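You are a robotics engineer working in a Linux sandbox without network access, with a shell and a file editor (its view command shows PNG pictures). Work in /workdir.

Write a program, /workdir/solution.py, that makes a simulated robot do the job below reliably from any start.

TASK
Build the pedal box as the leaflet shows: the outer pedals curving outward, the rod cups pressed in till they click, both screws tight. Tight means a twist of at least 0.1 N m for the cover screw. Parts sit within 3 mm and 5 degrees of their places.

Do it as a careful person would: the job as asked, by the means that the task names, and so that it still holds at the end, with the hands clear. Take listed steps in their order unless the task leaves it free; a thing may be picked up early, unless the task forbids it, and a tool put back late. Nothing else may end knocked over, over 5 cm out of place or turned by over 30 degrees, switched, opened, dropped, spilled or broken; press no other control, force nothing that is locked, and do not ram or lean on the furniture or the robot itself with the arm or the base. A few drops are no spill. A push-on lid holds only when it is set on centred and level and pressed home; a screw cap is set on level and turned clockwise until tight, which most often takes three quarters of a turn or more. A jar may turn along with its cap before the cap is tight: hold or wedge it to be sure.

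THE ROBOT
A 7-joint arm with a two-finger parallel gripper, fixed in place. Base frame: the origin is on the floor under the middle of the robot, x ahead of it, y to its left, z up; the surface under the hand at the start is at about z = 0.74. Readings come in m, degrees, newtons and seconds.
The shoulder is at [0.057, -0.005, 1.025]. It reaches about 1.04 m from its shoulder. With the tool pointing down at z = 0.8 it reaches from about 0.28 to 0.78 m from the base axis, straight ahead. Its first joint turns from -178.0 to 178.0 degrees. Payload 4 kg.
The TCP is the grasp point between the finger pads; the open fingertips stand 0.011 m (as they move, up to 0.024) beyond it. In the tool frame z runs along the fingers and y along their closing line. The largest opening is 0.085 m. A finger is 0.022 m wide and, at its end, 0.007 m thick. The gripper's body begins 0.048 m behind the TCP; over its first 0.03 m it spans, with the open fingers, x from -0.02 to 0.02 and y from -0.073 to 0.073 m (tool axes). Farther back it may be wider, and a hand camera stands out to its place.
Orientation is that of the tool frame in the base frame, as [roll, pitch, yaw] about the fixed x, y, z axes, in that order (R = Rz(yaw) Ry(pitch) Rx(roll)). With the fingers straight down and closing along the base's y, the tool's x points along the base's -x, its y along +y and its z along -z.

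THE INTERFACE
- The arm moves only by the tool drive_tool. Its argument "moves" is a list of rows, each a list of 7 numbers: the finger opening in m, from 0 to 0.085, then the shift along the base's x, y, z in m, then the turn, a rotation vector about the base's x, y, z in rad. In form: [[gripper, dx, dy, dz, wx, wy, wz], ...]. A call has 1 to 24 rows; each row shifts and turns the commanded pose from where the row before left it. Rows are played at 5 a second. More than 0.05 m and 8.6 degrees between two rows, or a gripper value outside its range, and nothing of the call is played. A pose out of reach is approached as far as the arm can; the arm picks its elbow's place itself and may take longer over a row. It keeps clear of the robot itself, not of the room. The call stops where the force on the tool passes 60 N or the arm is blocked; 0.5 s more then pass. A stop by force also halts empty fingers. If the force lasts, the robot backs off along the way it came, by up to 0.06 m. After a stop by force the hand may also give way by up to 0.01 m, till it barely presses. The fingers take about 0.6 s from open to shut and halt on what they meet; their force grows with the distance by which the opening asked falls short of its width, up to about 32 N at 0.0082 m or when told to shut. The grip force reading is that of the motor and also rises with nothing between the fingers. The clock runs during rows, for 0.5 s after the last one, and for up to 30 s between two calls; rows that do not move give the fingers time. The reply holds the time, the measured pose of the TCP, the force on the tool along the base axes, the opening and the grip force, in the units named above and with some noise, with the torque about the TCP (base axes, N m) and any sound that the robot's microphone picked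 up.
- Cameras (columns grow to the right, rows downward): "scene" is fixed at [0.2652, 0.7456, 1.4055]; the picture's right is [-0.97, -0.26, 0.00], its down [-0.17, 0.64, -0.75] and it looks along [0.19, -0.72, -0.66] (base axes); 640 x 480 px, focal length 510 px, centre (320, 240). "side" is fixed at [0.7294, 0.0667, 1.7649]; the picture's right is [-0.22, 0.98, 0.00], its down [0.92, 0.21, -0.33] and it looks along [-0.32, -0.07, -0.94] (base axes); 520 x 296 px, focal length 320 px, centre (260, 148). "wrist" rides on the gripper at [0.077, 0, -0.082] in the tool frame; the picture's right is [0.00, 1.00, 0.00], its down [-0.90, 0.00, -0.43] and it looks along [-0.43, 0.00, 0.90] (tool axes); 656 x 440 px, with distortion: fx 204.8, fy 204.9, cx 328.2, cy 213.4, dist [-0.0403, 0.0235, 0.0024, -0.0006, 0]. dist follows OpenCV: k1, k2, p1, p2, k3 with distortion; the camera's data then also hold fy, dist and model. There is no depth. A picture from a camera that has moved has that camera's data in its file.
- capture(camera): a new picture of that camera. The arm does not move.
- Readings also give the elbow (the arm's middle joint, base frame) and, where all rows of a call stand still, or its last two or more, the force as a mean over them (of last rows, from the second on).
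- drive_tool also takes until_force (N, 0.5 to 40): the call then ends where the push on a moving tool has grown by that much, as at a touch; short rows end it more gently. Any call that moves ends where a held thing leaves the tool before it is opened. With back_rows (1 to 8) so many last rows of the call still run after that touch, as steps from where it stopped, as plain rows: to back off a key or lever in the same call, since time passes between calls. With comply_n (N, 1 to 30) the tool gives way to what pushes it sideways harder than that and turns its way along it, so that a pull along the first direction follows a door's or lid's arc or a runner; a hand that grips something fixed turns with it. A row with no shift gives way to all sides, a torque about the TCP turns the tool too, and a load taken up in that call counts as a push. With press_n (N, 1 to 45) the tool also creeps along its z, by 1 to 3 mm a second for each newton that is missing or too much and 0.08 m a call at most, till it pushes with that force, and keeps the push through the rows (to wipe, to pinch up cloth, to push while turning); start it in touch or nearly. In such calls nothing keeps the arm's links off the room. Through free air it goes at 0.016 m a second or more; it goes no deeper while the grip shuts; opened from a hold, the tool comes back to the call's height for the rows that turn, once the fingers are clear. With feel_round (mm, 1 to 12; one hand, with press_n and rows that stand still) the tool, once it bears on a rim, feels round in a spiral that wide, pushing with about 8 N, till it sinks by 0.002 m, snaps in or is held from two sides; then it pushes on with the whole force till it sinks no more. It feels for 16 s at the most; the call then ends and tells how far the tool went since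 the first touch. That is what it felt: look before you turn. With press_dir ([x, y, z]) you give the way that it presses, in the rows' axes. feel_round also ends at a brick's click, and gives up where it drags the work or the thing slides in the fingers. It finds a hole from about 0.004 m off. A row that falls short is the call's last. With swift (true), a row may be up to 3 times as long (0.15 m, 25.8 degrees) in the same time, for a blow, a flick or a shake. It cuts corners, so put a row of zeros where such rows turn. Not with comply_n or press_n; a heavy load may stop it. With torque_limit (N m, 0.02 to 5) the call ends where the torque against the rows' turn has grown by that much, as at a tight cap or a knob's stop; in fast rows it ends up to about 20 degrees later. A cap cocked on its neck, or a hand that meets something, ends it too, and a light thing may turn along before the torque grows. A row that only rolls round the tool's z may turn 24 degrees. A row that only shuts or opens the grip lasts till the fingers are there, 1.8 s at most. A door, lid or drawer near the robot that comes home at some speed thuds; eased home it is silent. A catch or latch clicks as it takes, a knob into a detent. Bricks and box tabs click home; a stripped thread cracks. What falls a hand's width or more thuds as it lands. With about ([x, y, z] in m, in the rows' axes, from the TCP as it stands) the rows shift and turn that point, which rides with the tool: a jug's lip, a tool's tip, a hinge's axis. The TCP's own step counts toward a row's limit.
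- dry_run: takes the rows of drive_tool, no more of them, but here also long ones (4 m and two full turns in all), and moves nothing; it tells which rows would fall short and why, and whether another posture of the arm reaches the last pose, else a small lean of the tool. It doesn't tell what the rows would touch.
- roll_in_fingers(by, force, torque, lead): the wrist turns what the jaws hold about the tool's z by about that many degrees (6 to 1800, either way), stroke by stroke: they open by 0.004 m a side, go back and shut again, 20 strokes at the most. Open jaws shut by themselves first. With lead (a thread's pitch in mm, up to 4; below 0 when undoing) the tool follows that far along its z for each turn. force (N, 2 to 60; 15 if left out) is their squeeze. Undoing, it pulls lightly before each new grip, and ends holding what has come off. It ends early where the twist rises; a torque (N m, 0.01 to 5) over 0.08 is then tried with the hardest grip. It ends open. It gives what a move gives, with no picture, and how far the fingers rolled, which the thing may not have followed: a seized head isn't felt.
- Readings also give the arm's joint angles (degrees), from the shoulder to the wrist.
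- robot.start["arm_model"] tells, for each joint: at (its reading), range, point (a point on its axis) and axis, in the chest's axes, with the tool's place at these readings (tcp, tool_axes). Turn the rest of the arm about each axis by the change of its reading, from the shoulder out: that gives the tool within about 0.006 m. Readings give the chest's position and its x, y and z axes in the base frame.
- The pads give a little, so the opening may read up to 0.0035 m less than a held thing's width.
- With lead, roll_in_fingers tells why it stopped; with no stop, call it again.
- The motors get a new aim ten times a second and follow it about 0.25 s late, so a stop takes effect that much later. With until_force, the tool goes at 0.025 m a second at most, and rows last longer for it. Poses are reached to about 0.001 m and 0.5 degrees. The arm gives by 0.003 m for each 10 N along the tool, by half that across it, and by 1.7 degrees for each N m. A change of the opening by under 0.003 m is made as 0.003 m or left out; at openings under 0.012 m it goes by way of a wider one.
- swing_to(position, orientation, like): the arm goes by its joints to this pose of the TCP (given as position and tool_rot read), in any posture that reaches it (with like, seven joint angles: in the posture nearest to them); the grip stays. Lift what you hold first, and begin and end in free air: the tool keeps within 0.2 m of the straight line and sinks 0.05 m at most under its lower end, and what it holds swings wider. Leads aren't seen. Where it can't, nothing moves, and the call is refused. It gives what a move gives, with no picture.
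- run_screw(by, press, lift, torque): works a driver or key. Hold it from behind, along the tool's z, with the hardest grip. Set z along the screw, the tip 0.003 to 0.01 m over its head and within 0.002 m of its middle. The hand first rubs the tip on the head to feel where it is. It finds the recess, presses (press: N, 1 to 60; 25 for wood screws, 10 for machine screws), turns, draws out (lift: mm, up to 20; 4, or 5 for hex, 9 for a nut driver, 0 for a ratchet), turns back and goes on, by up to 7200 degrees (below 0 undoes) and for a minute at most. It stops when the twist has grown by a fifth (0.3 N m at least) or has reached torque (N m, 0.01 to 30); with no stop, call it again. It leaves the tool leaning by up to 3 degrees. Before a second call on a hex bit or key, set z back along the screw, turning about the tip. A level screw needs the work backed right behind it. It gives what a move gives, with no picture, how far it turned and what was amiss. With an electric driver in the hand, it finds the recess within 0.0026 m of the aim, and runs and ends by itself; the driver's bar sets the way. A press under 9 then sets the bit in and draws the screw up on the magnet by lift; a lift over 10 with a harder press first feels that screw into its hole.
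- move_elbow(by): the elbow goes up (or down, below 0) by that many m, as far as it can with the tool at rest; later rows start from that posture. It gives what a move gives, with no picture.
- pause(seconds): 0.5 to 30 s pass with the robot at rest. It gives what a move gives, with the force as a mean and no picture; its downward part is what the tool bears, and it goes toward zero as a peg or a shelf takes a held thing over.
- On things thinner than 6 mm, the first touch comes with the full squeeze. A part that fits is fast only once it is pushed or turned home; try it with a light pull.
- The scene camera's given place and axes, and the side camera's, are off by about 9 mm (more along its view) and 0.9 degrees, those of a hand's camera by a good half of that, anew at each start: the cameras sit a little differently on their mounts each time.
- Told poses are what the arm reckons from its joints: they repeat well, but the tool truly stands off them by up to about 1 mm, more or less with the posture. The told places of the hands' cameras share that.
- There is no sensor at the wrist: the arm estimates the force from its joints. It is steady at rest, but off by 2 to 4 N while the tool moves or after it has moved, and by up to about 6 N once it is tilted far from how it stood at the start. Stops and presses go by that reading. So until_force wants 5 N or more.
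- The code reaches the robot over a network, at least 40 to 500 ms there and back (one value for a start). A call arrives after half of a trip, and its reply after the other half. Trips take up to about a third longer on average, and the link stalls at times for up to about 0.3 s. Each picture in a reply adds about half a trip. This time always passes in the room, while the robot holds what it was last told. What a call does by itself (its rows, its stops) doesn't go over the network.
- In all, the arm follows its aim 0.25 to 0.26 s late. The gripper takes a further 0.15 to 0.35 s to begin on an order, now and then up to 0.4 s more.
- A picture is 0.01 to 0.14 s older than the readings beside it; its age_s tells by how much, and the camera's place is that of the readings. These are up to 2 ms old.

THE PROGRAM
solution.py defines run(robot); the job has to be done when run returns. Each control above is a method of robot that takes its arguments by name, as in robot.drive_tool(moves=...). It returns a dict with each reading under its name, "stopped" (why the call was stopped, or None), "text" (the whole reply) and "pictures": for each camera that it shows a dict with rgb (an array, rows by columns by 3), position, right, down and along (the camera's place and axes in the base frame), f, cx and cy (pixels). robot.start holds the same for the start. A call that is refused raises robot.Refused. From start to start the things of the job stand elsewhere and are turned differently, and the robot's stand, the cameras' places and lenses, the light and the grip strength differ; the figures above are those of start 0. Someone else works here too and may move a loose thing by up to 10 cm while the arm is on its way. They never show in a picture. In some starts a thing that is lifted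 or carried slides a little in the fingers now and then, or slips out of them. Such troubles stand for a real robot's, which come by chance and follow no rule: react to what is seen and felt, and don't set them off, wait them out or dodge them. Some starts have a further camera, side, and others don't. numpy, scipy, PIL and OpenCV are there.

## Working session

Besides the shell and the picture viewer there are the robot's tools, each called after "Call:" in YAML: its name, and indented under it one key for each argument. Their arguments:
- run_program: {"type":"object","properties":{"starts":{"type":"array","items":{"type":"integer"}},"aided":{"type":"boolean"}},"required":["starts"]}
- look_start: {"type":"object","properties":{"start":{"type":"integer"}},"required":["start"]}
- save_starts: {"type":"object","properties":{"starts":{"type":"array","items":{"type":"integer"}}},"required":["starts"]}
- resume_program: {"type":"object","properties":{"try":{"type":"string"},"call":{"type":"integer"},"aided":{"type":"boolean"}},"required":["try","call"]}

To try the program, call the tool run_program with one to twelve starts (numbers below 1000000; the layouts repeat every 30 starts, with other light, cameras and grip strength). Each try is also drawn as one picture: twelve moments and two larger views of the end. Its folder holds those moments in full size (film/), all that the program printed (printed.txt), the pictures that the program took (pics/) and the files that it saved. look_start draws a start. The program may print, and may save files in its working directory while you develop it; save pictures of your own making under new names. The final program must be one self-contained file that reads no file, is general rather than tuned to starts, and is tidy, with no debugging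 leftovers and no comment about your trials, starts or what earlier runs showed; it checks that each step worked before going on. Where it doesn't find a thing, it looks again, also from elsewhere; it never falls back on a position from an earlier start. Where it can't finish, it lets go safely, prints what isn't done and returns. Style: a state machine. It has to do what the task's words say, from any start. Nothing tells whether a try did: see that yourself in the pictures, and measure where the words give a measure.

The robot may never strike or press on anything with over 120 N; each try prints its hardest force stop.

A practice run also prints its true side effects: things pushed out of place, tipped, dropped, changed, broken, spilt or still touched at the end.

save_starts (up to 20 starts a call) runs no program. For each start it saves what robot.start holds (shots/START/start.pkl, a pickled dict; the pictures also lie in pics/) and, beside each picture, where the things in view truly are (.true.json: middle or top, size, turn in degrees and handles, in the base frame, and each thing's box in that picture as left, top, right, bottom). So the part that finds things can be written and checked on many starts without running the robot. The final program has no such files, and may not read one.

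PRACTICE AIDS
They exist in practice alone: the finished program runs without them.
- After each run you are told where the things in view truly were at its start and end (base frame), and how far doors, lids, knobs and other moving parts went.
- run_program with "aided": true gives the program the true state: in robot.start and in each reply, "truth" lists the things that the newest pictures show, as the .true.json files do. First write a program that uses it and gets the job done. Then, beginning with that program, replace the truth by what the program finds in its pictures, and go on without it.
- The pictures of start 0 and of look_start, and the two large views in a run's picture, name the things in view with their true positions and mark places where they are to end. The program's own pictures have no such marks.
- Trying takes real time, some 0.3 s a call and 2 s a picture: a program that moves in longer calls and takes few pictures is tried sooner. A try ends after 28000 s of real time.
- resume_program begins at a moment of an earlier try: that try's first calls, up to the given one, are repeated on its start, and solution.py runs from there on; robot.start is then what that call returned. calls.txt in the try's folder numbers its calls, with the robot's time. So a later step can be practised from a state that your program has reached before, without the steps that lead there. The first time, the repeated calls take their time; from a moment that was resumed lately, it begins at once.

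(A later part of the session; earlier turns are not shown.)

```bash
cd /workdir/dev; cat m3_fit.py m4_map.py
```

```text
# ---------------------------------------------------------------- fitting shapes to pictures

FLAT = (0.02, 0.02, 0, 0, 0, 0.3)
TUMBLED = (0.005, 0.005, 0.003, 0.3, 0.3, 0.3)
TONE_TABLE = np.array(list(TONES.values()))


def trace(scene, eye, rays):
    """Distance and colour of what the rays meet first among pairs of shape and pose."""
    depth, colour = np.full(len(rays), np.inf), np.zeros(len(rays), int)
    for shape, T in scene:
        shape.cast(T, eye, rays, depth, colour)
    return depth, colour


class Edges:
    """The borders between colours that a shape should show in a view."""

    def __init__(self, view, shape, T, others):
        self.view = view
        points, along, first, second, length = shape.edge_points
        look = apply(inv(T), view.eye) - points
        front, other = (first * look).sum(axis=1) > 0, (second * look).sum(axis=1) > 0
        keep = (front != other) | (front & ((first * second).sum(axis=1) < 0.5))
        keep[keep] = sample(view.open, view.project(apply(T, points[keep]))) > 0
        points, along, length = points[keep], along[keep] @ T[:3, :3].T, length[keep, 0]
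        rays = apply(T, points) - view.eye
        distance = np.linalg.norm(rays, axis=1)
        across = np.cross(rays / distance[:, None], along) + 1e-9
        nudges = np.array([-1.6, -0.15, 0.15, 1.6])[:, None, None] / view.focal[0]
        depth, colour = (v.reshape(4, -1) for v in trace(
            [(shape, T), *others], view.eye, unit(unit(rays) + nudges * unit(across)).reshape(-1, 3)))
        keep = (colour[0] == colour[1]) & (colour[1] != colour[2]) & (colour[2] == colour[3])
        keep &= depth[1:3].max(axis=0) > distance - 0.0015
        self.points, self.colours = points[keep], colour[1:3, keep]
        self.weight = (length * np.linalg.norm(across, axis=1) * view.focal[0] / distance)[keep]
        world = apply(T, self.points)
        pixels = view.project(world)
        tangent = unit(view.project(world + 1e-4 * along[keep]) - pixels + 1e-12)
        self.normal = tangent[:, ::-1] * (-1, 1)
        self.normal *= np.sign(((view.project(world + 1e-4 * across[keep]) - pixels) * self.normal).sum(axis=1))[:, None]

    def search(self, T, reach):
        """Look up to `reach` pixels across each border for the step between its two colours."""
        pixels = self.view.project(apply(T, self.points))
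        offsets = np.arange(-reach - 1, reach + 1.1, 0.5)
        lines = pixels[:, None] + offsets[:, None] * self.normal[:, None]
        tones = sample(self.view.tones, lines)
        change = TONE_TABLE[self.colours[1]] - TONE_TABLE[self.colours[0]]
        change = unit(change - 0.75 * change.mean(axis=1, keepdims=True))
        rise = np.einsum("nkc,nc->nk", tones[:, 2:] - tones[:, :-2], change)
        rise *= sample(self.view.open, lines[:, 1:-1])
        peaks = (rise[:, 1:-1] >= rise[:, :-2]) & (rise[:, 1:-1] > rise[:, 2:])
        best = np.argmax(peaks * rise[:, 1:-1] * np.exp(-(offsets[2:-2] / (reach + 1)) ** 2), axis=1)
        rows = np.arange(len(best))
        a, b, c = (rise[rows, best + k] for k in range(3))
        self.found = peaks[rows, best] & (b > np.where(np.isin(self.colours, (0, COLOURS.index("steel"))).all(axis=0), 0.014, 0.05))
        offset = offsets[best + 2] + 0.25 * (c - a) / np.maximum(2 * b - a - c, 1e-6) * self.found
        self.target = (pixels * self.normal).sum(axis=1) + offset

    def misses(self, world):
        return (self.view.project(world) * self.normal).sum(axis=-1) - self.target


def borders_of(views, body, T, others):
    """The Edges of pairs of shape and pose that make up one body at T, with their points in the body's frame."""
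    borders, scene = [], [(shape, T @ offset) for shape, offset in body]
    for view, (k, (shape, offset)) in itertools.product(views, enumerate(body)):
        edges = Edges(view, *scene[k], [*scene[:k], *scene[k + 1:], *others])
        edges.points = apply(offset, edges.points)
        borders += [edges] * bool(len(edges.points))
    return borders


def fit(views, shape, T, slack=FLAT, others=(), axes=np.eye(3), reaches=(6, 3, 2), riders=()):
    """Move a shape and its `riders` till their borders lie on those in the pictures. `slack` tells how far it may be
    off along and about `axes`. Gives the pose and the share of the borders that were found there, or None if too
    few are in view."""
    basis = np.kron(np.eye(2), axes) * slack
    start, middle, state = T, apply(T, shape.middle), np.zeros(6)
    for reach in reaches:
        borders = borders_of(views, [(shape, np.eye(4)), *riders], T, others)
        weight = np.concatenate([edges.weight for edges in borders] + [[]])
        if weight.sum() < 12:
            return T, None
        weight *= min(1, 40 / weight.sum())
        for _ in range(2):
            misses, slopes = [], []
            for edges in borders:
                edges.search(T, reach)
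                world = apply(T, edges.points)
                miss = edges.misses(world + 1e-5 * np.eye(4)[:, None, 1:])
                gradient = (miss[1:] - miss[0]).T / 1e-5
                misses.append(miss[0])
                slopes.append(np.c_[gradient, np.cross(world - middle, gradient)] @ basis)
            found = np.concatenate([edges.found for edges in borders])
            misses, slopes, step = np.concatenate(misses), np.concatenate(slopes), np.zeros(6)
            for scale in np.geomspace(reach / 2, reach / 6, 6):
                trust = found * weight / (1 + ((misses + slopes @ step) / scale) ** 2)
                step = -np.linalg.solve(slopes.T * trust @ slopes + np.eye(6), slopes.T * trust @ misses + state)
            state = state + step
            T = pose(middle) @ twist_pose(basis @ state) @ pose(-middle) @ start
    return T, float(weight[found & (np.abs(misses + slopes @ step) < 1)].sum() / weight.sum())


def calibrate(camera, views, scene):
    """Find the error of the camera's mount, along with the places of shapes that are known to rest on the table."""
    poses = [T for _, T in scene]
    for reach in (6, 4, 3, 2):
        sights = [(k, edges) for k, (shape, _) in enumerate(scene) for view in views
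                  if len((edges := Edges(view, shape, poses[k], [(s, T) for (s, _), T in zip(scene, poses) if s is not shape])).points)]
        for k, edges in sights:
            edges.search(poses[k], reach)
        correction = camera.correction

        def misses(x):
            camera.correction = correction @ twist_pose(x[:6])
            moved = [flat_pose(*v[:2], 0, 0) @ T @ pose(R=T[:3, :3].T @ rot(Z, 57 * v[2]) @ T[:3, :3])
                     for T, v in zip(poses, x[6:].reshape(-1, 3))]
            return moved, np.concatenate([edges.misses(apply(moved[k], edges.points))[edges.found] for k, edges in sights] + [x * 30])

        best = optimize.least_squares(lambda x: misses(x)[1], np.zeros(6 + 3 * len(scene)), loss="cauchy",
                                      f_scale=reach / 5, x_scale=0.001, max_nfev=8)
        poses = misses(best.x)[0]


def nearest(views, T, count):
    """The views that show a place largest."""
    place = T[:3, 3]
    showing = [view for view in views if sample(view.open, view.project(place[None]))[0]]
    return sorted(showing, key=lambda view: np.linalg.norm(view.eye - place))[:count]


# ---------------------------------------------------------------- finding things on the bench

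FAMILY = {"black": "black", "grey": "black", "red": "red", "gold": "warm", "wood": "warm", "brown": "warm",
          "green": "green", "lime": "green"}
LAYERS = np.array([0.004, 0.014, 0.022, 0.055])
CELL, VOXEL = 0.002, 0.004
LEAFLET_WIDTH, LEAFLET_SLOPE, TALLEST, TALLEST_IN_FRONT = 0.42, 2.0, 0.27, 0.11
CORNER = np.array(BENCH)[:, 0]


def lattice(low, high):
    return np.stack(np.meshgrid(*(np.arange(a, b + 1e-6, CELL) for a, b in zip(low, high)), indexing="ij"), axis=-1)


def some(points):
    return np.random.default_rng(0).permutation(points)[:150]


def gather(field, cells, offsets):
    """The mean of a field over the offsets from each cell."""
    pad = int(np.abs(offsets).max() / CELL) + 1
    padded = np.pad(field, pad)
    strides = np.array(padded.strides) // padded.itemsize
    return padded.ravel()[((cells + pad) @ strides)[:, None] + (offsets / CELL).round().astype(int) @ strides].mean(axis=1)


def halo(shape):
    """Some points inside a shape, and some just outside of it."""
    body = lattice(shape.corners.min(axis=0) - 0.005, shape.corners.max(axis=0) + 0.005).reshape(-1, 3)
    gap = np.min([(body @ solid.planes[:, :3].T + solid.planes[:, 3]).max(axis=1) for solid in shape.solids], axis=0)
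    return some(body[gap < 0]), some(body[(gap > 0.001) & (gap < 0.004)])


def coloured(scene, family):
    """The parts of pairs of shape and pose that have one family of colours."""
    return [(Shape(*solids), T) for shape, T in scene
            if (solids := [solid for solid in shape.solids if FAMILY.get(COLOURS[solid.colour]) == family])]


def relief(scene, cell):
    """Heights over the table of pairs of shape and pose, on the grid of the bench."""
    heights = np.zeros(bench_grid(cell, 0).shape[:2], np.float32)
    for corners in sorted((apply(T, solid.corners) for shape, T in scene for solid in shape.solids), key=lambda c: c[:, 2].max()):
        outline = ((corners[:, :2] - CORNER)[:, ::-1] / cell * 16).round().astype(np.int32)
        cv2.fillConvexPoly(heights, cv2.convexHull(outline), corners[:, 2].max() - TABLE, shift=4)
    return heights


def spots(fields, count):
    """Places of the clearest small blobs in some fields over the bench."""
    score = np.max([cv2.GaussianBlur(f, (0, 0), 2) - 1.3 * cv2.GaussianBlur(f, (0, 0), 8) for f in fields], axis=0)
    cells = np.argwhere((score == cv2.dilate(score, disc(6))) & (score > 0.12))
    return CORNER + CELL * cells[np.argsort(-score[tuple(cells.T)])[:count]]


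class Survey:
    """Many views of the bench laid over each other, leaving out what the things in `known` cover."""

    def __init__(self, views, known=()):
        self.views, self.layers = views, {}
        covered = (sum((view.outline(*thing) for thing in known), np.zeros(view.size, np.uint8)) for view in views)
        self.free = [cv2.dilate(mask, disc(2)) == 0 for mask in covered]

    def worth(self, view, points):
        """How much a view counts for each point."""
        rays = points - view.eye
        return (rays[..., 2] ** 2 / (rays ** 2).sum(axis=-1)).astype(np.float32)

    def shares(self, points, *families):
        """For each family of colours, the share of the views that see it at the points."""
        sums = 0
        for view, free in zip(self.views, self.free):
            pixels, worth = view.project(points), self.worth(view, points)
            sums = sums + np.array([sample(view.hues[name] * free, pixels) for name in ("lit", *families)]) * worth
        return sums[1:] / (sums[0] + 25)

    def layer(self, k, family):
        if k not in self.layers:
            families = list(self.views[0].hues)
            self.layers[k] = dict(zip(families, self.shares(bench_grid(CELL, TABLE + LAYERS[k]), *families)))
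        return self.layers[k][family]

    def flat_guesses(self, shape, rest, anchor, taken, count):
        """Poses on the table at which a shape's patches of colour match best; `anchor` is one of their families."""
        corners = apply(rest, shape.corners)
        grid = lattice((*corners.min(axis=0)[:2] - 0.012, 0), (*corners.max(axis=0)[:2] + 0.012, 0))[:, :, 0]
        depth, colour = (v.reshape(grid.shape[:2]) for v in trace([(shape, rest)], 50 * Z, unit(grid.reshape(-1, 3) - 50 * Z)))
        family = np.array([FAMILY.get(name, "") for name in COLOURS])[colour]
        layer = np.abs(np.maximum(50 - depth, 0)[..., None] - LAYERS).argmin(axis=-1)
        patches = []
        for k, name in itertools.product(range(len(LAYERS)), ("black", "warm", "green")):
            patch = (family == name) & (layer == k)
            inner = grid[ndimage.binary_erosion(patch)]
            outer = grid[ndimage.binary_dilation(patch, iterations=4) & ~ndimage.binary_dilation(family == name)]
            if min(len(inner), len(outer)) > 40:
                patches.append((self.layer(k, name), some(inner), some(outer)))
                if name == anchor:
                    pivot = inner[np.linalg.norm(inner - inner.mean(axis=0), axis=1).argmin()]
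                    cells = np.argwhere((self.layer(k, name) * ~taken)[::2, ::2] > 0.5) * 2
        yaws = np.arange(0, 360, 3)
        scores = np.array([np.mean([gather(field, cells, (inner - pivot) @ R.T) - gather(field, cells, (outer - pivot) @ R.T)
                                    for field, inner, outer in patches], axis=0) for R in (rot(Z, yaw)[:2] for yaw in yaws)])
        guesses = []
        while len(guesses) < count and scores.size and scores.max() > 0.15:
            i, j = np.unravel_index(scores.argmax(), scores.shape)
            guesses.append(flat_pose(*(CORNER + cells[j] * CELL), yaws[i]) @ pose(-pivot) @ rest)
            scores[:, np.linalg.norm(cells - cells[j], axis=1) * CELL < 0.045] = 0
        return guesses

    def round_guesses(self, shape, family, place, pitches, heights):
        """Poses near a place at which a round shape best fills the room that the views leave for it, and how well."""
        inner, outer = (points - shape.middle for points in halo(shape))
        room = lattice((*place - 0.03, TABLE + heights[0] - 0.015), (*place + 0.03, TABLE + heights[1] + 0.018))
        field = self.shares(room, family)[0].clip(0, 1) ** 3 * (room[..., 2] > TABLE)
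        cells = np.argwhere((np.linalg.norm(room[..., :2] - place, axis=-1) < 0.012)
                            & (room[..., 2] > TABLE + heights[0]) & (room[..., 2] < TABLE + heights[1]))
        turns = [axis_pose((0, 0, 0), yaw, pitch)[:3, :3] for pitch in pitches for yaw in range(0, 360 if abs(pitch) < 90 else 1, 15)]
        scores = np.array([gather(field, cells, inner @ R.T) - gather(field, cells, outer @ R.T) for R in turns])
        guesses = []
        for i in np.argsort(-scores.max(axis=1)):
            if all(T[:3, 2] @ turns[i][:, 2] < 0.75 for T in guesses):
                guesses.append(pose(room[tuple(cells[scores[i].argmax()])] - turns[i] @ shape.middle, turns[i]))
        return guesses, scores.max()

    @cached_property
    def bare(self):
        """The cells at which the table's top shows."""
        return ndimage.binary_opening((self.layer(0, "table") > 0.3) & (self.layer(0, "pale") < 0.7))

    def beyond(self):
        """The cells short of the table's near edge."""
        first = cv2.morphologyEx(self.bare.astype(np.uint8), cv2.MORPH_OPEN, disc(10)).argmax(axis=0)
        columns = np.arange(len(first))
        run, rise, column, row = cv2.fitLine(np.c_[columns, first].astype(np.float32), cv2.DIST_WELSCH, 2, 0.01, 0.001)[:, 0]
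        return np.arange(len(self.bare))[:, None] < row + 3 + (columns - column) * rise / run

    def clutter(self, taken, beyond):
        """The cells at which something else stands besides what has the `taken` ones."""
        labels, _ = ndimage.label(~self.bare & ~beyond & ~taken)
        apart = ndimage.distance_transform_edt(~taken)
        clutter = np.zeros(taken.shape, np.uint8)
        for k, window in enumerate(ndimage.find_objects(labels), 1):
            cells = np.argwhere((labels[window] == k) & (apart[window] > 6)) + (window[0].start, window[1].start)
            if len(cells) > 30 and (np.ptp(cells, axis=0).max() > 18 or cells[:, 1].min() == 0) and apart[tuple(cells.T)].max() > 16:
                cv2.fillConvexPoly(clutter, cv2.convexHull(cells[:, ::-1]), 1)
        return clutter > 0

    def heights(self, clutter):
        """Upper bounds for the clutter's heights: it ends below the lines of sight that pass on to bare table."""
        heights = np.zeros(clutter.shape, np.float32)
        cells, bare = np.argwhere(clutter), (~clutter).astype(np.uint8)
        for z in np.arange(0.016, TALLEST + 0.01, 0.012):
            heights[tuple(cells.T)] = z
            points, sights = np.c_[CORNER + cells * CELL, np.full(len(cells), TABLE + z)], 0
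            for view, free in zip(self.views, self.free):
                if view.eye[2] > TABLE + z + 0.03:
                    landing = view.eye + (points - view.eye) * (view.eye[2] - TABLE) / (view.eye[2] - TABLE - z)
                    clear = sample(view.hues["table"] * free, view.project(points)) / 255
                    sights += clear * sample(bare, (landing[:, 1::-1] - CORNER[::-1]) / CELL)
            cells = cells[sights + np.zeros(len(cells)) < 0.9]
        return self.trim(heights)

    def leaflet(self):
        """The pose of the leaflet's front edge, the longest straight border beyond which the table is covered."""
        cells, half = np.argwhere(self.bare[:-1] & ~self.bare[1:]), LEAFLET_WIDTH / 2
        edge = np.c_[np.zeros(60), np.linspace(0.006 - half, half - 0.006, 60), np.zeros(60)]
        ends = np.array([(0.008, side * (half + off), 0) for side in (-1, 1) for off in (0.008, 0.014, 0.02)])
        covered, yaws = (~self.bare).astype(np.float32), np.arange(-25, 25.1, 0.5)
        scores = np.array([sum(weight * gather(covered, cells, points @ rot(Z, yaw)[:2].T) for weight, points in (
            (1, edge + 0.006 * X), (-1, edge - 0.002 * X), (0.3, np.r_[edge[:3], edge[-3:]] + 0.008 * X), (-0.3, ends))) for yaw in yaws])
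        i, j = np.unravel_index(scores.argmax(), scores.shape)
        return flat_pose(*(CORNER + cells[j] * CELL), yaws[i]) if scores.max() > 0.8 else None

    def trim(self, heights):
        """Cut the heights down to the leaflet, which leans back from its front edge, and in front of it."""
        front, grid = self.leaflet(), bench_grid(CELL, TABLE)
        if front is None:
            return heights
        local = apply(inv(front), grid)
        behind, beside = local[..., 0], np.abs(local[..., 1]) - LEAFLET_WIDTH / 2
        wedge = (beside < 0.008) * np.clip(0.014 + LEAFLET_SLOPE * behind, 0.004, TALLEST)
        heights = np.where((behind > -0.003) & (beside < 0.012 + 0.8 * np.minimum(behind, 0.14)), wedge, heights)
        return np.where(grid[..., 0] < front[0, 3], np.minimum(heights, TALLEST_IN_FRONT), heights).astype(np.float32)


class Rummage(Survey):
    """A Survey for one family of colours that looks onto and into the things of a scene, where they have other colours."""

    def __init__(self, views, scene, family):
        super().__init__(views)
        families = np.array([FAMILY.get(name, name) for name in COLOURS])
        self.scene = scene
        self.family, self.alike = ("glint", families != "black") if family == "steel" else (family, families == family)

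    def shares(self, points, *_):
        return super().shares(points, self.family)

    def worth(self, view, points):
        rays = (points - view.eye).reshape(-1, 3)
        depth, colour = trace(self.scene, view.eye, unit(rays))
        telling = (depth > np.linalg.norm(rays, axis=1)) & ~self.alike[colour]
        return super().worth(view, points) * telling.reshape(points.shape[:-1])


def tumbled_guesses(views, scene, kind):
    """Poses at any slant, on or against the things of a scene, at which a large thing's colours best fill the room that
    the views leave for them. Each is the best of a swarm of poses that closes in."""
    room = np.stack([bench_grid(VOXEL, TABLE + z) for z in np.arange(0, 0.15, VOXEL)], axis=2)
    near = ndimage.distance_transform_edt(relief(scene, VOXEL) == 0) * VOXEL < 0.18
    fields, halos, random = {}, {}, np.random.default_rng(0)
    for family in ("black", "warm", "green"):
        for part, rest in coloured([(kind.shape, kind.rest)], family):
            fields[family], halos[family] = np.zeros(room.shape[:3]), [apply(rest, points[:60]) for points in halo(part)]
            fields[family][near] = Survey(views, coloured(scene, family)).shares(room[near], family)[0].clip(0, 1) ** 3
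    middle, anchor = halos[kind.family][0].mean(axis=0), fields[kind.family]

    def cells(swarm, points):
        turns = Rotation.from_euler("xyz", swarm[:, 3:]).as_matrix()
        return (np.einsum("nij,kj->nki", turns, points - middle) + swarm[:, None, :3] - room[0, 0, 0]).T / VOXEL

    def score(swarm):
        return sum(sign * ndimage.map_coordinates(fields[family], cells(swarm, points), order=1).mean(axis=0)
                   for family in fields for sign, points in zip((1, -1), halos[family])) - (np.abs(swarm[:, 3:5]) > 1.1).any(axis=1)

    for _ in range(6):
        if anchor.max() < 0.4:
            return
        swarm = np.c_[random.choice(room[anchor >= 0.4], 6000), random.uniform(-1, 1, (6000, 3)) * (0.9, 0.9, math.pi)]
        swarm[:, :3] -= Rotation.from_euler("xyz", swarm[:, 3:]).apply(random.choice(halos[kind.family][0], 6000) - middle)
        for spread in np.geomspace(1, 0.1, 14):
            best = swarm[np.argsort(-score(swarm))[:60]]
            swarm = np.r_[best, best.repeat(12, axis=0) + spread * random.normal(size=(720, 6)) * np.repeat((0.008, 0.15), 3)]
        yield pose(best[0, :3], Rotation.from_euler("xyz", best[0, 3:]).as_matrix()) @ pose(-middle) @ kind.rest
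        anchor = anchor * (np.linalg.norm(room - best[0, :3], axis=-1) > 0.03)
```

```bash
cd /workdir/dev; cat m5_world.py
```

```text
# ---------------------------------------------------------------- the things and where they are

class Kind:
    """A sort of thing. The pads close along `across`, or across the z axis of a round thing, on two of its `contacts`,
    and then read within `reading`; in its seat they stay over its `floor` (all in mm). It lies on a table at `rest`."""

    def __init__(self, name, shape, family, width=0, reading=(0, 0), contacts=(), floor=-999, across=None,
                 rest=np.eye(4), leans=(0,), rolls=(0,)):
        self.name, self.shape, self.family = name, shape, family
        self.width, self.reading, self.contacts, self.floor = (np.array(v) / 1000 for v in (width, reading, contacts, floor))
        self.across, self.rest, self.leans, self.rolls = across, rest, leans, rolls
        self.round = across is None


def on_axis(*heights):
    return [(0, 0, z) for z in heights]


LEANS = (0, -10, 10, -20, 20, -35, 35, -45, 45, -55)
ROLLS = (0, -6, 6, -12, 12, -17, 17)
BOX = Kind("box", box_shape(), "green", across=X)
BLOCK = Kind("parts block", Shape(block((-105, 105), (-18, 18), (0.5, 22), "wood")), "warm", across=Y)
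COVER = Kind("cover", cover_shape(), "warm", 29, (25, 32), [(-6, 0, 36), (6, 0, 36)], 28, Y)
PEDALS = [Kind(name, pedal_shape(bend), "warm", 18, (15, 20.5), [(0, y, 8) for y in (-45, -33)], 2.5, X, rolls=ROLLS[:5])
          for name, bend in (("soft pedal", -1), ("middle pedal", 0), ("sustain pedal", 1))]
DRIVER = Kind("screwdriver", driver_shape(), "green", 34, (28, 37), on_axis(148, 160),
              rest=axis_pose((0, 0, 0.0066), 0, 3.2), leans=(-56, -52, -46, -25, 0, 20), rolls=(0, -10, 10, -18, 18, -26, 26))
FELT = Kind("felt", Shape(lathe(((0, 11), (18, 11)), "red")), "red", 22, (13, 23.5), on_axis(14, 16), 10.5,
            rest=axis_pose((0, 0, 0), 0, 90), leans=LEANS)
CUP = Kind("rod cup", cup_shape(), "black", 18, (9, 20), on_axis(1.5, 4, 6.5, 9, 11.5, 14), 1.0,
           rest=axis_pose((0, 0, 0.009), 0, 0), leans=LEANS, rolls=ROLLS)
SCREW = Kind("screw", screw_shape(), "steel", 10.5, (8, 12), on_axis(1.2, 1.4), -9,
             rest=axis_pose((0, 0, 0.0052), 0, 8), leans=LEANS, rolls=ROLLS[:3])
LARGE = [BOX, COVER, BLOCK, DRIVER, *PEDALS]
PARTS = [FELT, CUP, SCREW, COVER, *PEDALS]
COUNTS = {**dict.fromkeys(LARGE, 1), FELT: 3, CUP: 3, SCREW: 2}
LEAST_SCORE = 0.33
FELT_LYING, FELT_FLIPPED = axis_pose((0, 0, 0.011), 0, 0), pose((0, 0, 0.018), rot(X, 180))
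# The pitches at which small things come to rest, and the range of heights of their middles.
LOOSE_POSES = {FELT: ((90, 0), (0.007, 0.013)), CUP: (range(-90, 91, 30), (0.007, 0.026)), SCREW: ((8, -90), (0.003, 0.013))}
PERCHED_POSES = {FELT: LOOSE_POSES[CUP], CUP: LOOSE_POSES[CUP], SCREW: ((8,), (0.003, 0.005))}

FELT_SEATS = [pose((x / 1000, -0.025, 0.010)) for x in LANES]
PEDAL_SEATS = [pose((x / 1000, 0.0175, 0.028)) for x in LANES]
CUP_SEAT = pose((0, 0.0587, 0.0148))
COVER_SEAT = pose((0, 0, 0.056))
SCREW_SEATS = [pose((x, 0, 0.015)) for x in (-0.116, 0.116)]


class Thing:
    """One thing. Once it is built in, it rides on its `base` at the `seat`. One that has fallen onto other things
    has the height of its `perch` over the table."""

    def __init__(self, kind, T, perch=0):
        self.kind, self.shape, self.perch = kind, kind.shape, perch
        self.base, self.seat, self.own = None, None, T
        self.run_down = self.tight = False

    @property
    def T(self):
        return self.base.T @ self.own if self.base else self.own

    @T.setter
    def T(self, T):
        self.own = inv(self.base.T) @ T if self.base else T

    @property
    def middle(self):
        return apply(self.T, self.shape.middle)

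    @property
    def slack(self):
        return TUMBLED if self.perch else FLAT

    def build_in(self, base, seat, T):
        self.base, self.seat, self.perch = base, seat, 0
        self.T = T


class World:
    """What is on the bench."""

    def __init__(self):
        self.things, self.doubted, self.grasps, self.homes = [], [], [], {}
        self.clutter, self.beyond = np.zeros((1, 1), np.float32), None

    def all(self, *kinds):
        return [thing for thing in self.things if thing.kind in kinds]

    def one(self, kind):
        if not self.all(kind):
            raise Trouble(f"the {kind.name} is not to be seen")
        return self.all(kind)[0]

    def loose(self, *kinds):
        return [thing for thing in self.all(*kinds) if not thing.base]

    def seated(self, base, seat):
        return next((thing for thing in self.things if thing.base is base and thing.seat is seat), None)

    def missing(self):
        return [kind.name for kind in COUNTS if self.wanted(kind)]

    def scene(self, *without, near=None):
        return [(thing.shape, thing.T) for thing in self.things if thing not in without
                and (near is None or np.linalg.norm(thing.middle - near.middle) < thing.shape.radius + near.shape.radius + 0.06)]

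    def footprint(self, margin, *without):
        return cv2.dilate(relief(self.scene(*without), CELL), disc(margin)) > 0

    def within(self, cells, *kinds):
        """The loose things of some kinds that reach into a set of cells."""
        return [thing for thing in self.loose(*kinds) if relief([(thing.shape, thing.T)], CELL)[cells].any()]

    def around(self, thing, margin, *kinds):
        """The other loose things of some kinds that come within so many cells of a thing."""
        cells = cv2.dilate(relief([(thing.shape, thing.T)], CELL), disc(margin)) > 0
        return [other for other in self.within(cells, *kinds) if other is not thing]

    def riders(self, thing, *without):
        """What is built into a thing, or into those."""
        direct = [other for other in self.things if other.base is thing and other not in without]
        return direct + [rider for other in direct for rider in self.riders(other, *without)]

    def doubt(self, thing):
        """Count a part as loose again. It goes back to its seat if the next survey finds it nowhere else."""
        self.doubted.append((thing, thing.base, thing.seat, thing.own))
        thing.build_in(None, None, thing.T)
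        thing.perch, thing.run_down = thing.T[2, 3] - TABLE, False

    def match(self, thing, views, T, slack=FLAT, without=(), reaches=(6, 3, 2)):
        """The pose near T at which a thing and its riders fit the views, and how well."""
        riders = self.riders(thing, *without)
        return fit(views, thing.shape, T, slack, self.scene(thing, *riders, *without, near=Thing(thing.kind, T)),
                   thing.base.T[:3, :3] if thing.base else np.eye(3), reaches,
                   [(rider.shape, inv(thing.T) @ rider.T) for rider in riders if rider.kind in LARGE])

    def refit(self, thing, views, slack=FLAT, least=0.4, without=()):
        """Correct a thing's pose by the views, if they show it there."""
        T, support = self.match(thing, views, thing.T, slack, without)
        if (support or 0) < least - 0.12 * (thing.kind in (BOX, BLOCK)):
            return False
        thing.T = T
        return True

    def find_large(self, views, least):
        """Keep the large things that are where they were, and search for the others."""
        survey = Survey(views)
        for thing in self.loose(*LARGE):
            if not self.refit(thing, nearest(views, thing.T, 8), thing.slack, least + 0.04):
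                if thing.kind is BOX:
                    self.follow_box(survey)
                else:
                    self.things.remove(thing)
        for kinds in ([BOX], [COVER], [BLOCK], [DRIVER], PEDALS):
            self.admit([pair for kind in kinds if self.wanted(kind) for pair in self.search(survey, Thing(kind, np.eye(4)))],
                       least - 0.15 * (kinds[0] in (BOX, BLOCK)))

    def search(self, survey, thing, anchor=None):
        """Pairs of a support and a Thing, for the places where a large thing, or its rider `anchor`, may be."""
        anchor, found = anchor or thing, []
        offset = inv(thing.T) @ anchor.T
        taken = self.footprint(2, thing, *self.riders(thing))
        for T in survey.flat_guesses(anchor.shape, thing.kind.rest @ offset, anchor.kind.family, taken, 5):
            T, support = self.match(thing, nearest(survey.views, T, 8), T @ inv(offset), reaches=(8, 4, 2))
            found.append((support or 0, Thing(thing.kind, T)))
        return found

    def find_tumbled(self, views, kind):
        """Search for a large thing that has fallen onto or against other things."""
        found = []
        for T in tumbled_guesses(views, self.scene(), kind):
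            T, support = self.match(Thing(kind, T), nearest(views, T, 8), T, TUMBLED, reaches=(8, 5, 3, 2))
            found.append((support or 0, Thing(kind, T, max(T[2, 3] - TABLE, 1e-4))))
        self.admit(found, 0.5)

    def follow_box(self, survey):
        """Find the box again, with all that is built into it."""
        box = self.one(BOX)
        found = [pair for anchor in (box, *self.riders(box)) if anchor.kind in LARGE for pair in self.search(survey, box, anchor)]
        if found:
            box.T = max(found, key=lambda pair: pair[0])[1].T

    def explain(self, survey, kind, place, *hints, without=(), perch=0):
        """The Thing of a small kind that best explains what is seen near a place, with a score for it."""
        pitches, heights = (PERCHED_POSES if perch else LOOSE_POSES)[kind]
        guesses, fill = survey.round_guesses(kind.shape, kind.family, place, pitches, np.add(heights, perch))
        views, tumbles = nearest(survey.views, guesses[0], 6), len(pitches) > 2
        others, found = self.scene(*without, near=Thing(kind, guesses[0])), [(0, guesses[0])]
        for T in [*hints, *guesses[:5 if kind is SCREW else 9]] if fill > 0.3 else ():
            start, slack = (T, TUMBLED) if tumbles else (resting(kind, T, perch), FLAT)
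            T, support = fit(views, kind.shape, start, slack, others, reaches=(3, 2, 2))
            found.append(((support or 0) * fill * (1.3 if kind is FELT and abs(T[2, 2]) > 0.9 else 1), T))
        score, T = max(found, key=lambda pair: pair[0])
        if kind is FELT and T[2, 2] < 0:
            T = T @ FELT_FLIPPED
        for pitch in (0, -90, 90) if tumbles and score else ():
            R = axis_pose((0, 0, 0), heading(T[:3, 2]), pitch)[:3, :3]
            rest = resting(kind, pose(apply(T, kind.shape.middle) - R @ kind.shape.middle, R), perch)
            if np.linalg.norm((rest - T) @ [*kind.shape.middle, 1]) < 0.003 and rest[:3, 2] @ T[:3, 2] > 0.98:
                T = fit(views, kind.shape, rest, FLAT, others, reaches=(3, 2))[0]
        return score * (1.22 if perch else 1), Thing(kind, T, perch)

    def confirm(self, thing, views):
        """Correct a loose thing's pose by close views; tells whether it is there."""
        if thing.kind in LARGE:
            return self.refit(thing, views, thing.slack)
        if thing.perch:
            survey = Rummage(views, self.scene(thing, near=thing), thing.kind.family)
        else:
            survey = Survey(views, self.scene(thing, *self.loose(*PEDALS), near=thing))
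        score, found = self.explain(survey, thing.kind, thing.middle[:2], thing.T, without=[thing], perch=thing.perch)
        if score > LEAST_SCORE:
            thing.T = found.T
        return score > LEAST_SCORE

    def toppled(self, screw, views):
        """Whether a screw that should be in its hole rather lies on the cover."""
        survey, perch = Rummage(views, self.scene(screw, near=screw), SCREW.family), (screw.base.T @ screw.seat)[2, 3] - TABLE
        return self.explain(survey, SCREW, screw.middle[:2], without=[screw], perch=perch)[0] > LEAST_SCORE

    def wanted(self, kind):
        return COUNTS[kind] - len(self.all(kind))

    def admit(self, found, least=LEAST_SCORE):
        """Add the best of some pairs of a score and a Thing."""
        for score, thing in sorted(found, key=lambda pair: -pair[0]):
            if DEBUG is not None: DEBUG.append((thing.kind.name, score, thing.middle))
            alike, apart = (PEDALS, 0.03) if thing.kind in PEDALS else ([thing.kind], 0.012)
            if score > least and self.wanted(thing.kind) and all(
                    np.linalg.norm(thing.middle - other.middle) > apart for other in self.all(*alike)):
                self.things.append(thing)

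    def find_small(self, survey, kind, taken):
        """Search the table for the loose things of a small kind."""
        if self.wanted(kind):
            fields = [survey.layer(k, kind.family) * ~(taken | self.beyond) for k in ((0,) if kind is SCREW else (1, 2))]
            self.admit([self.explain(survey, kind, place) for place in spots(fields, self.wanted(kind) + 5)])

    def find_perched(self, views, kind):
        """Search for things of a small kind that have fallen onto or into other things."""
        survey, radius = Rummage(views, self.scene(), kind.family), kind.width / 2.2
        perches = cv2.dilate(relief(self.scene(), CELL), disc(round(radius / CELL / 2)))
        field, near = np.zeros_like(perches), cv2.dilate(perches, disc(6)) > 0
        field[near] = survey.shares(bench_grid(CELL, TABLE + radius)[near] + np.outer(perches[near], Z), kind.family)[0]
        self.admit([self.explain(survey, kind, place, perch=perches[tuple(((place - CORNER) / CELL).round().astype(int))] + 1e-4)
                    for place in spots([field], self.wanted(kind) + 3)])

    def take_stock(self, views):
        """Find all that is loose anew, and the clutter."""
        if not views[0].camera.tuned:
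            tune_camera(views)
        self.things = [thing for thing in self.things if thing.base or thing.kind in LARGE]
        self.find_large(views, 0.5)
        for kind in (COVER, DRIVER, *PEDALS):
            if self.wanted(kind):
                self.find_tumbled(views, kind)
        survey = Survey(views, self.scene(*self.loose(*PEDALS)))
        self.beyond = survey.beyond()
        for kind in (FELT, CUP):
            self.find_small(survey, kind, self.footprint(1, *self.all(*PEDALS)))
        survey = Survey(views, self.scene())
        cluttered = survey.clutter(self.footprint(2), self.beyond)
        self.clutter = survey.heights(cluttered)
        self.find_small(survey, SCREW, self.footprint(2) | ndimage.binary_dilation(cluttered, disc(2)))
        for kind in (FELT, CUP, SCREW):
            if self.wanted(kind):
                self.find_perched(views, kind)
        while self.doubted:
            thing, base, seat, own = self.doubted.pop()
            if self.wanted(thing.kind):
                thing.build_in(base, seat, base.T @ own)
                self.things.append(thing)


DEBUG = None


def tune_camera(views):
    """Learn how the camera sees the table's colour, and how it sits on its mount: first roughly, so that the views
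    agree best on where the brass and wood lie, then by the borders of the large parts."""
    camera, survey = views[0].camera, Survey(views)
    colours = np.concatenate([view.bench_colours() for view in views])
    camera.hue = densest(np.log(colours / colours[:, 1:2]), 0.02)
    points = bench_grid(CELL, TABLE + 0.01)
    points = points[cv2.dilate(survey.shares(points, "warm")[0], disc(6)) > 0.7][::3]

    def blur(shift):
        camera.correction = pose(shift)
        shares = survey.shares(points, "warm")[0]
        return -(shares ** 3).sum() / shares.sum()

    blur(optimize.minimize(blur, np.zeros(3), method="Nelder-Mead",
                           options={"initial_simplex": 0.006 * np.eye(4)[:, 1:], "xatol": 0.0005, "fatol": 1}).x)
    for least in (0.25, 0.35, 0.45):
        rough = World()
        rough.find_large(views, least)
        calibrate(camera, views, [(thing.shape, thing.T) for thing in (rough.one(BOX), *rough.all(COVER, *PEDALS))])
    camera.tuned = True


def resting(kind, T, perch=0):
    """A round thing's pose, set down so that it just touches the table or its perch."""
    return shifted(T, (TABLE + perch - apply(T, kind.shape.corners)[:, 2].min()) * Z)
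```

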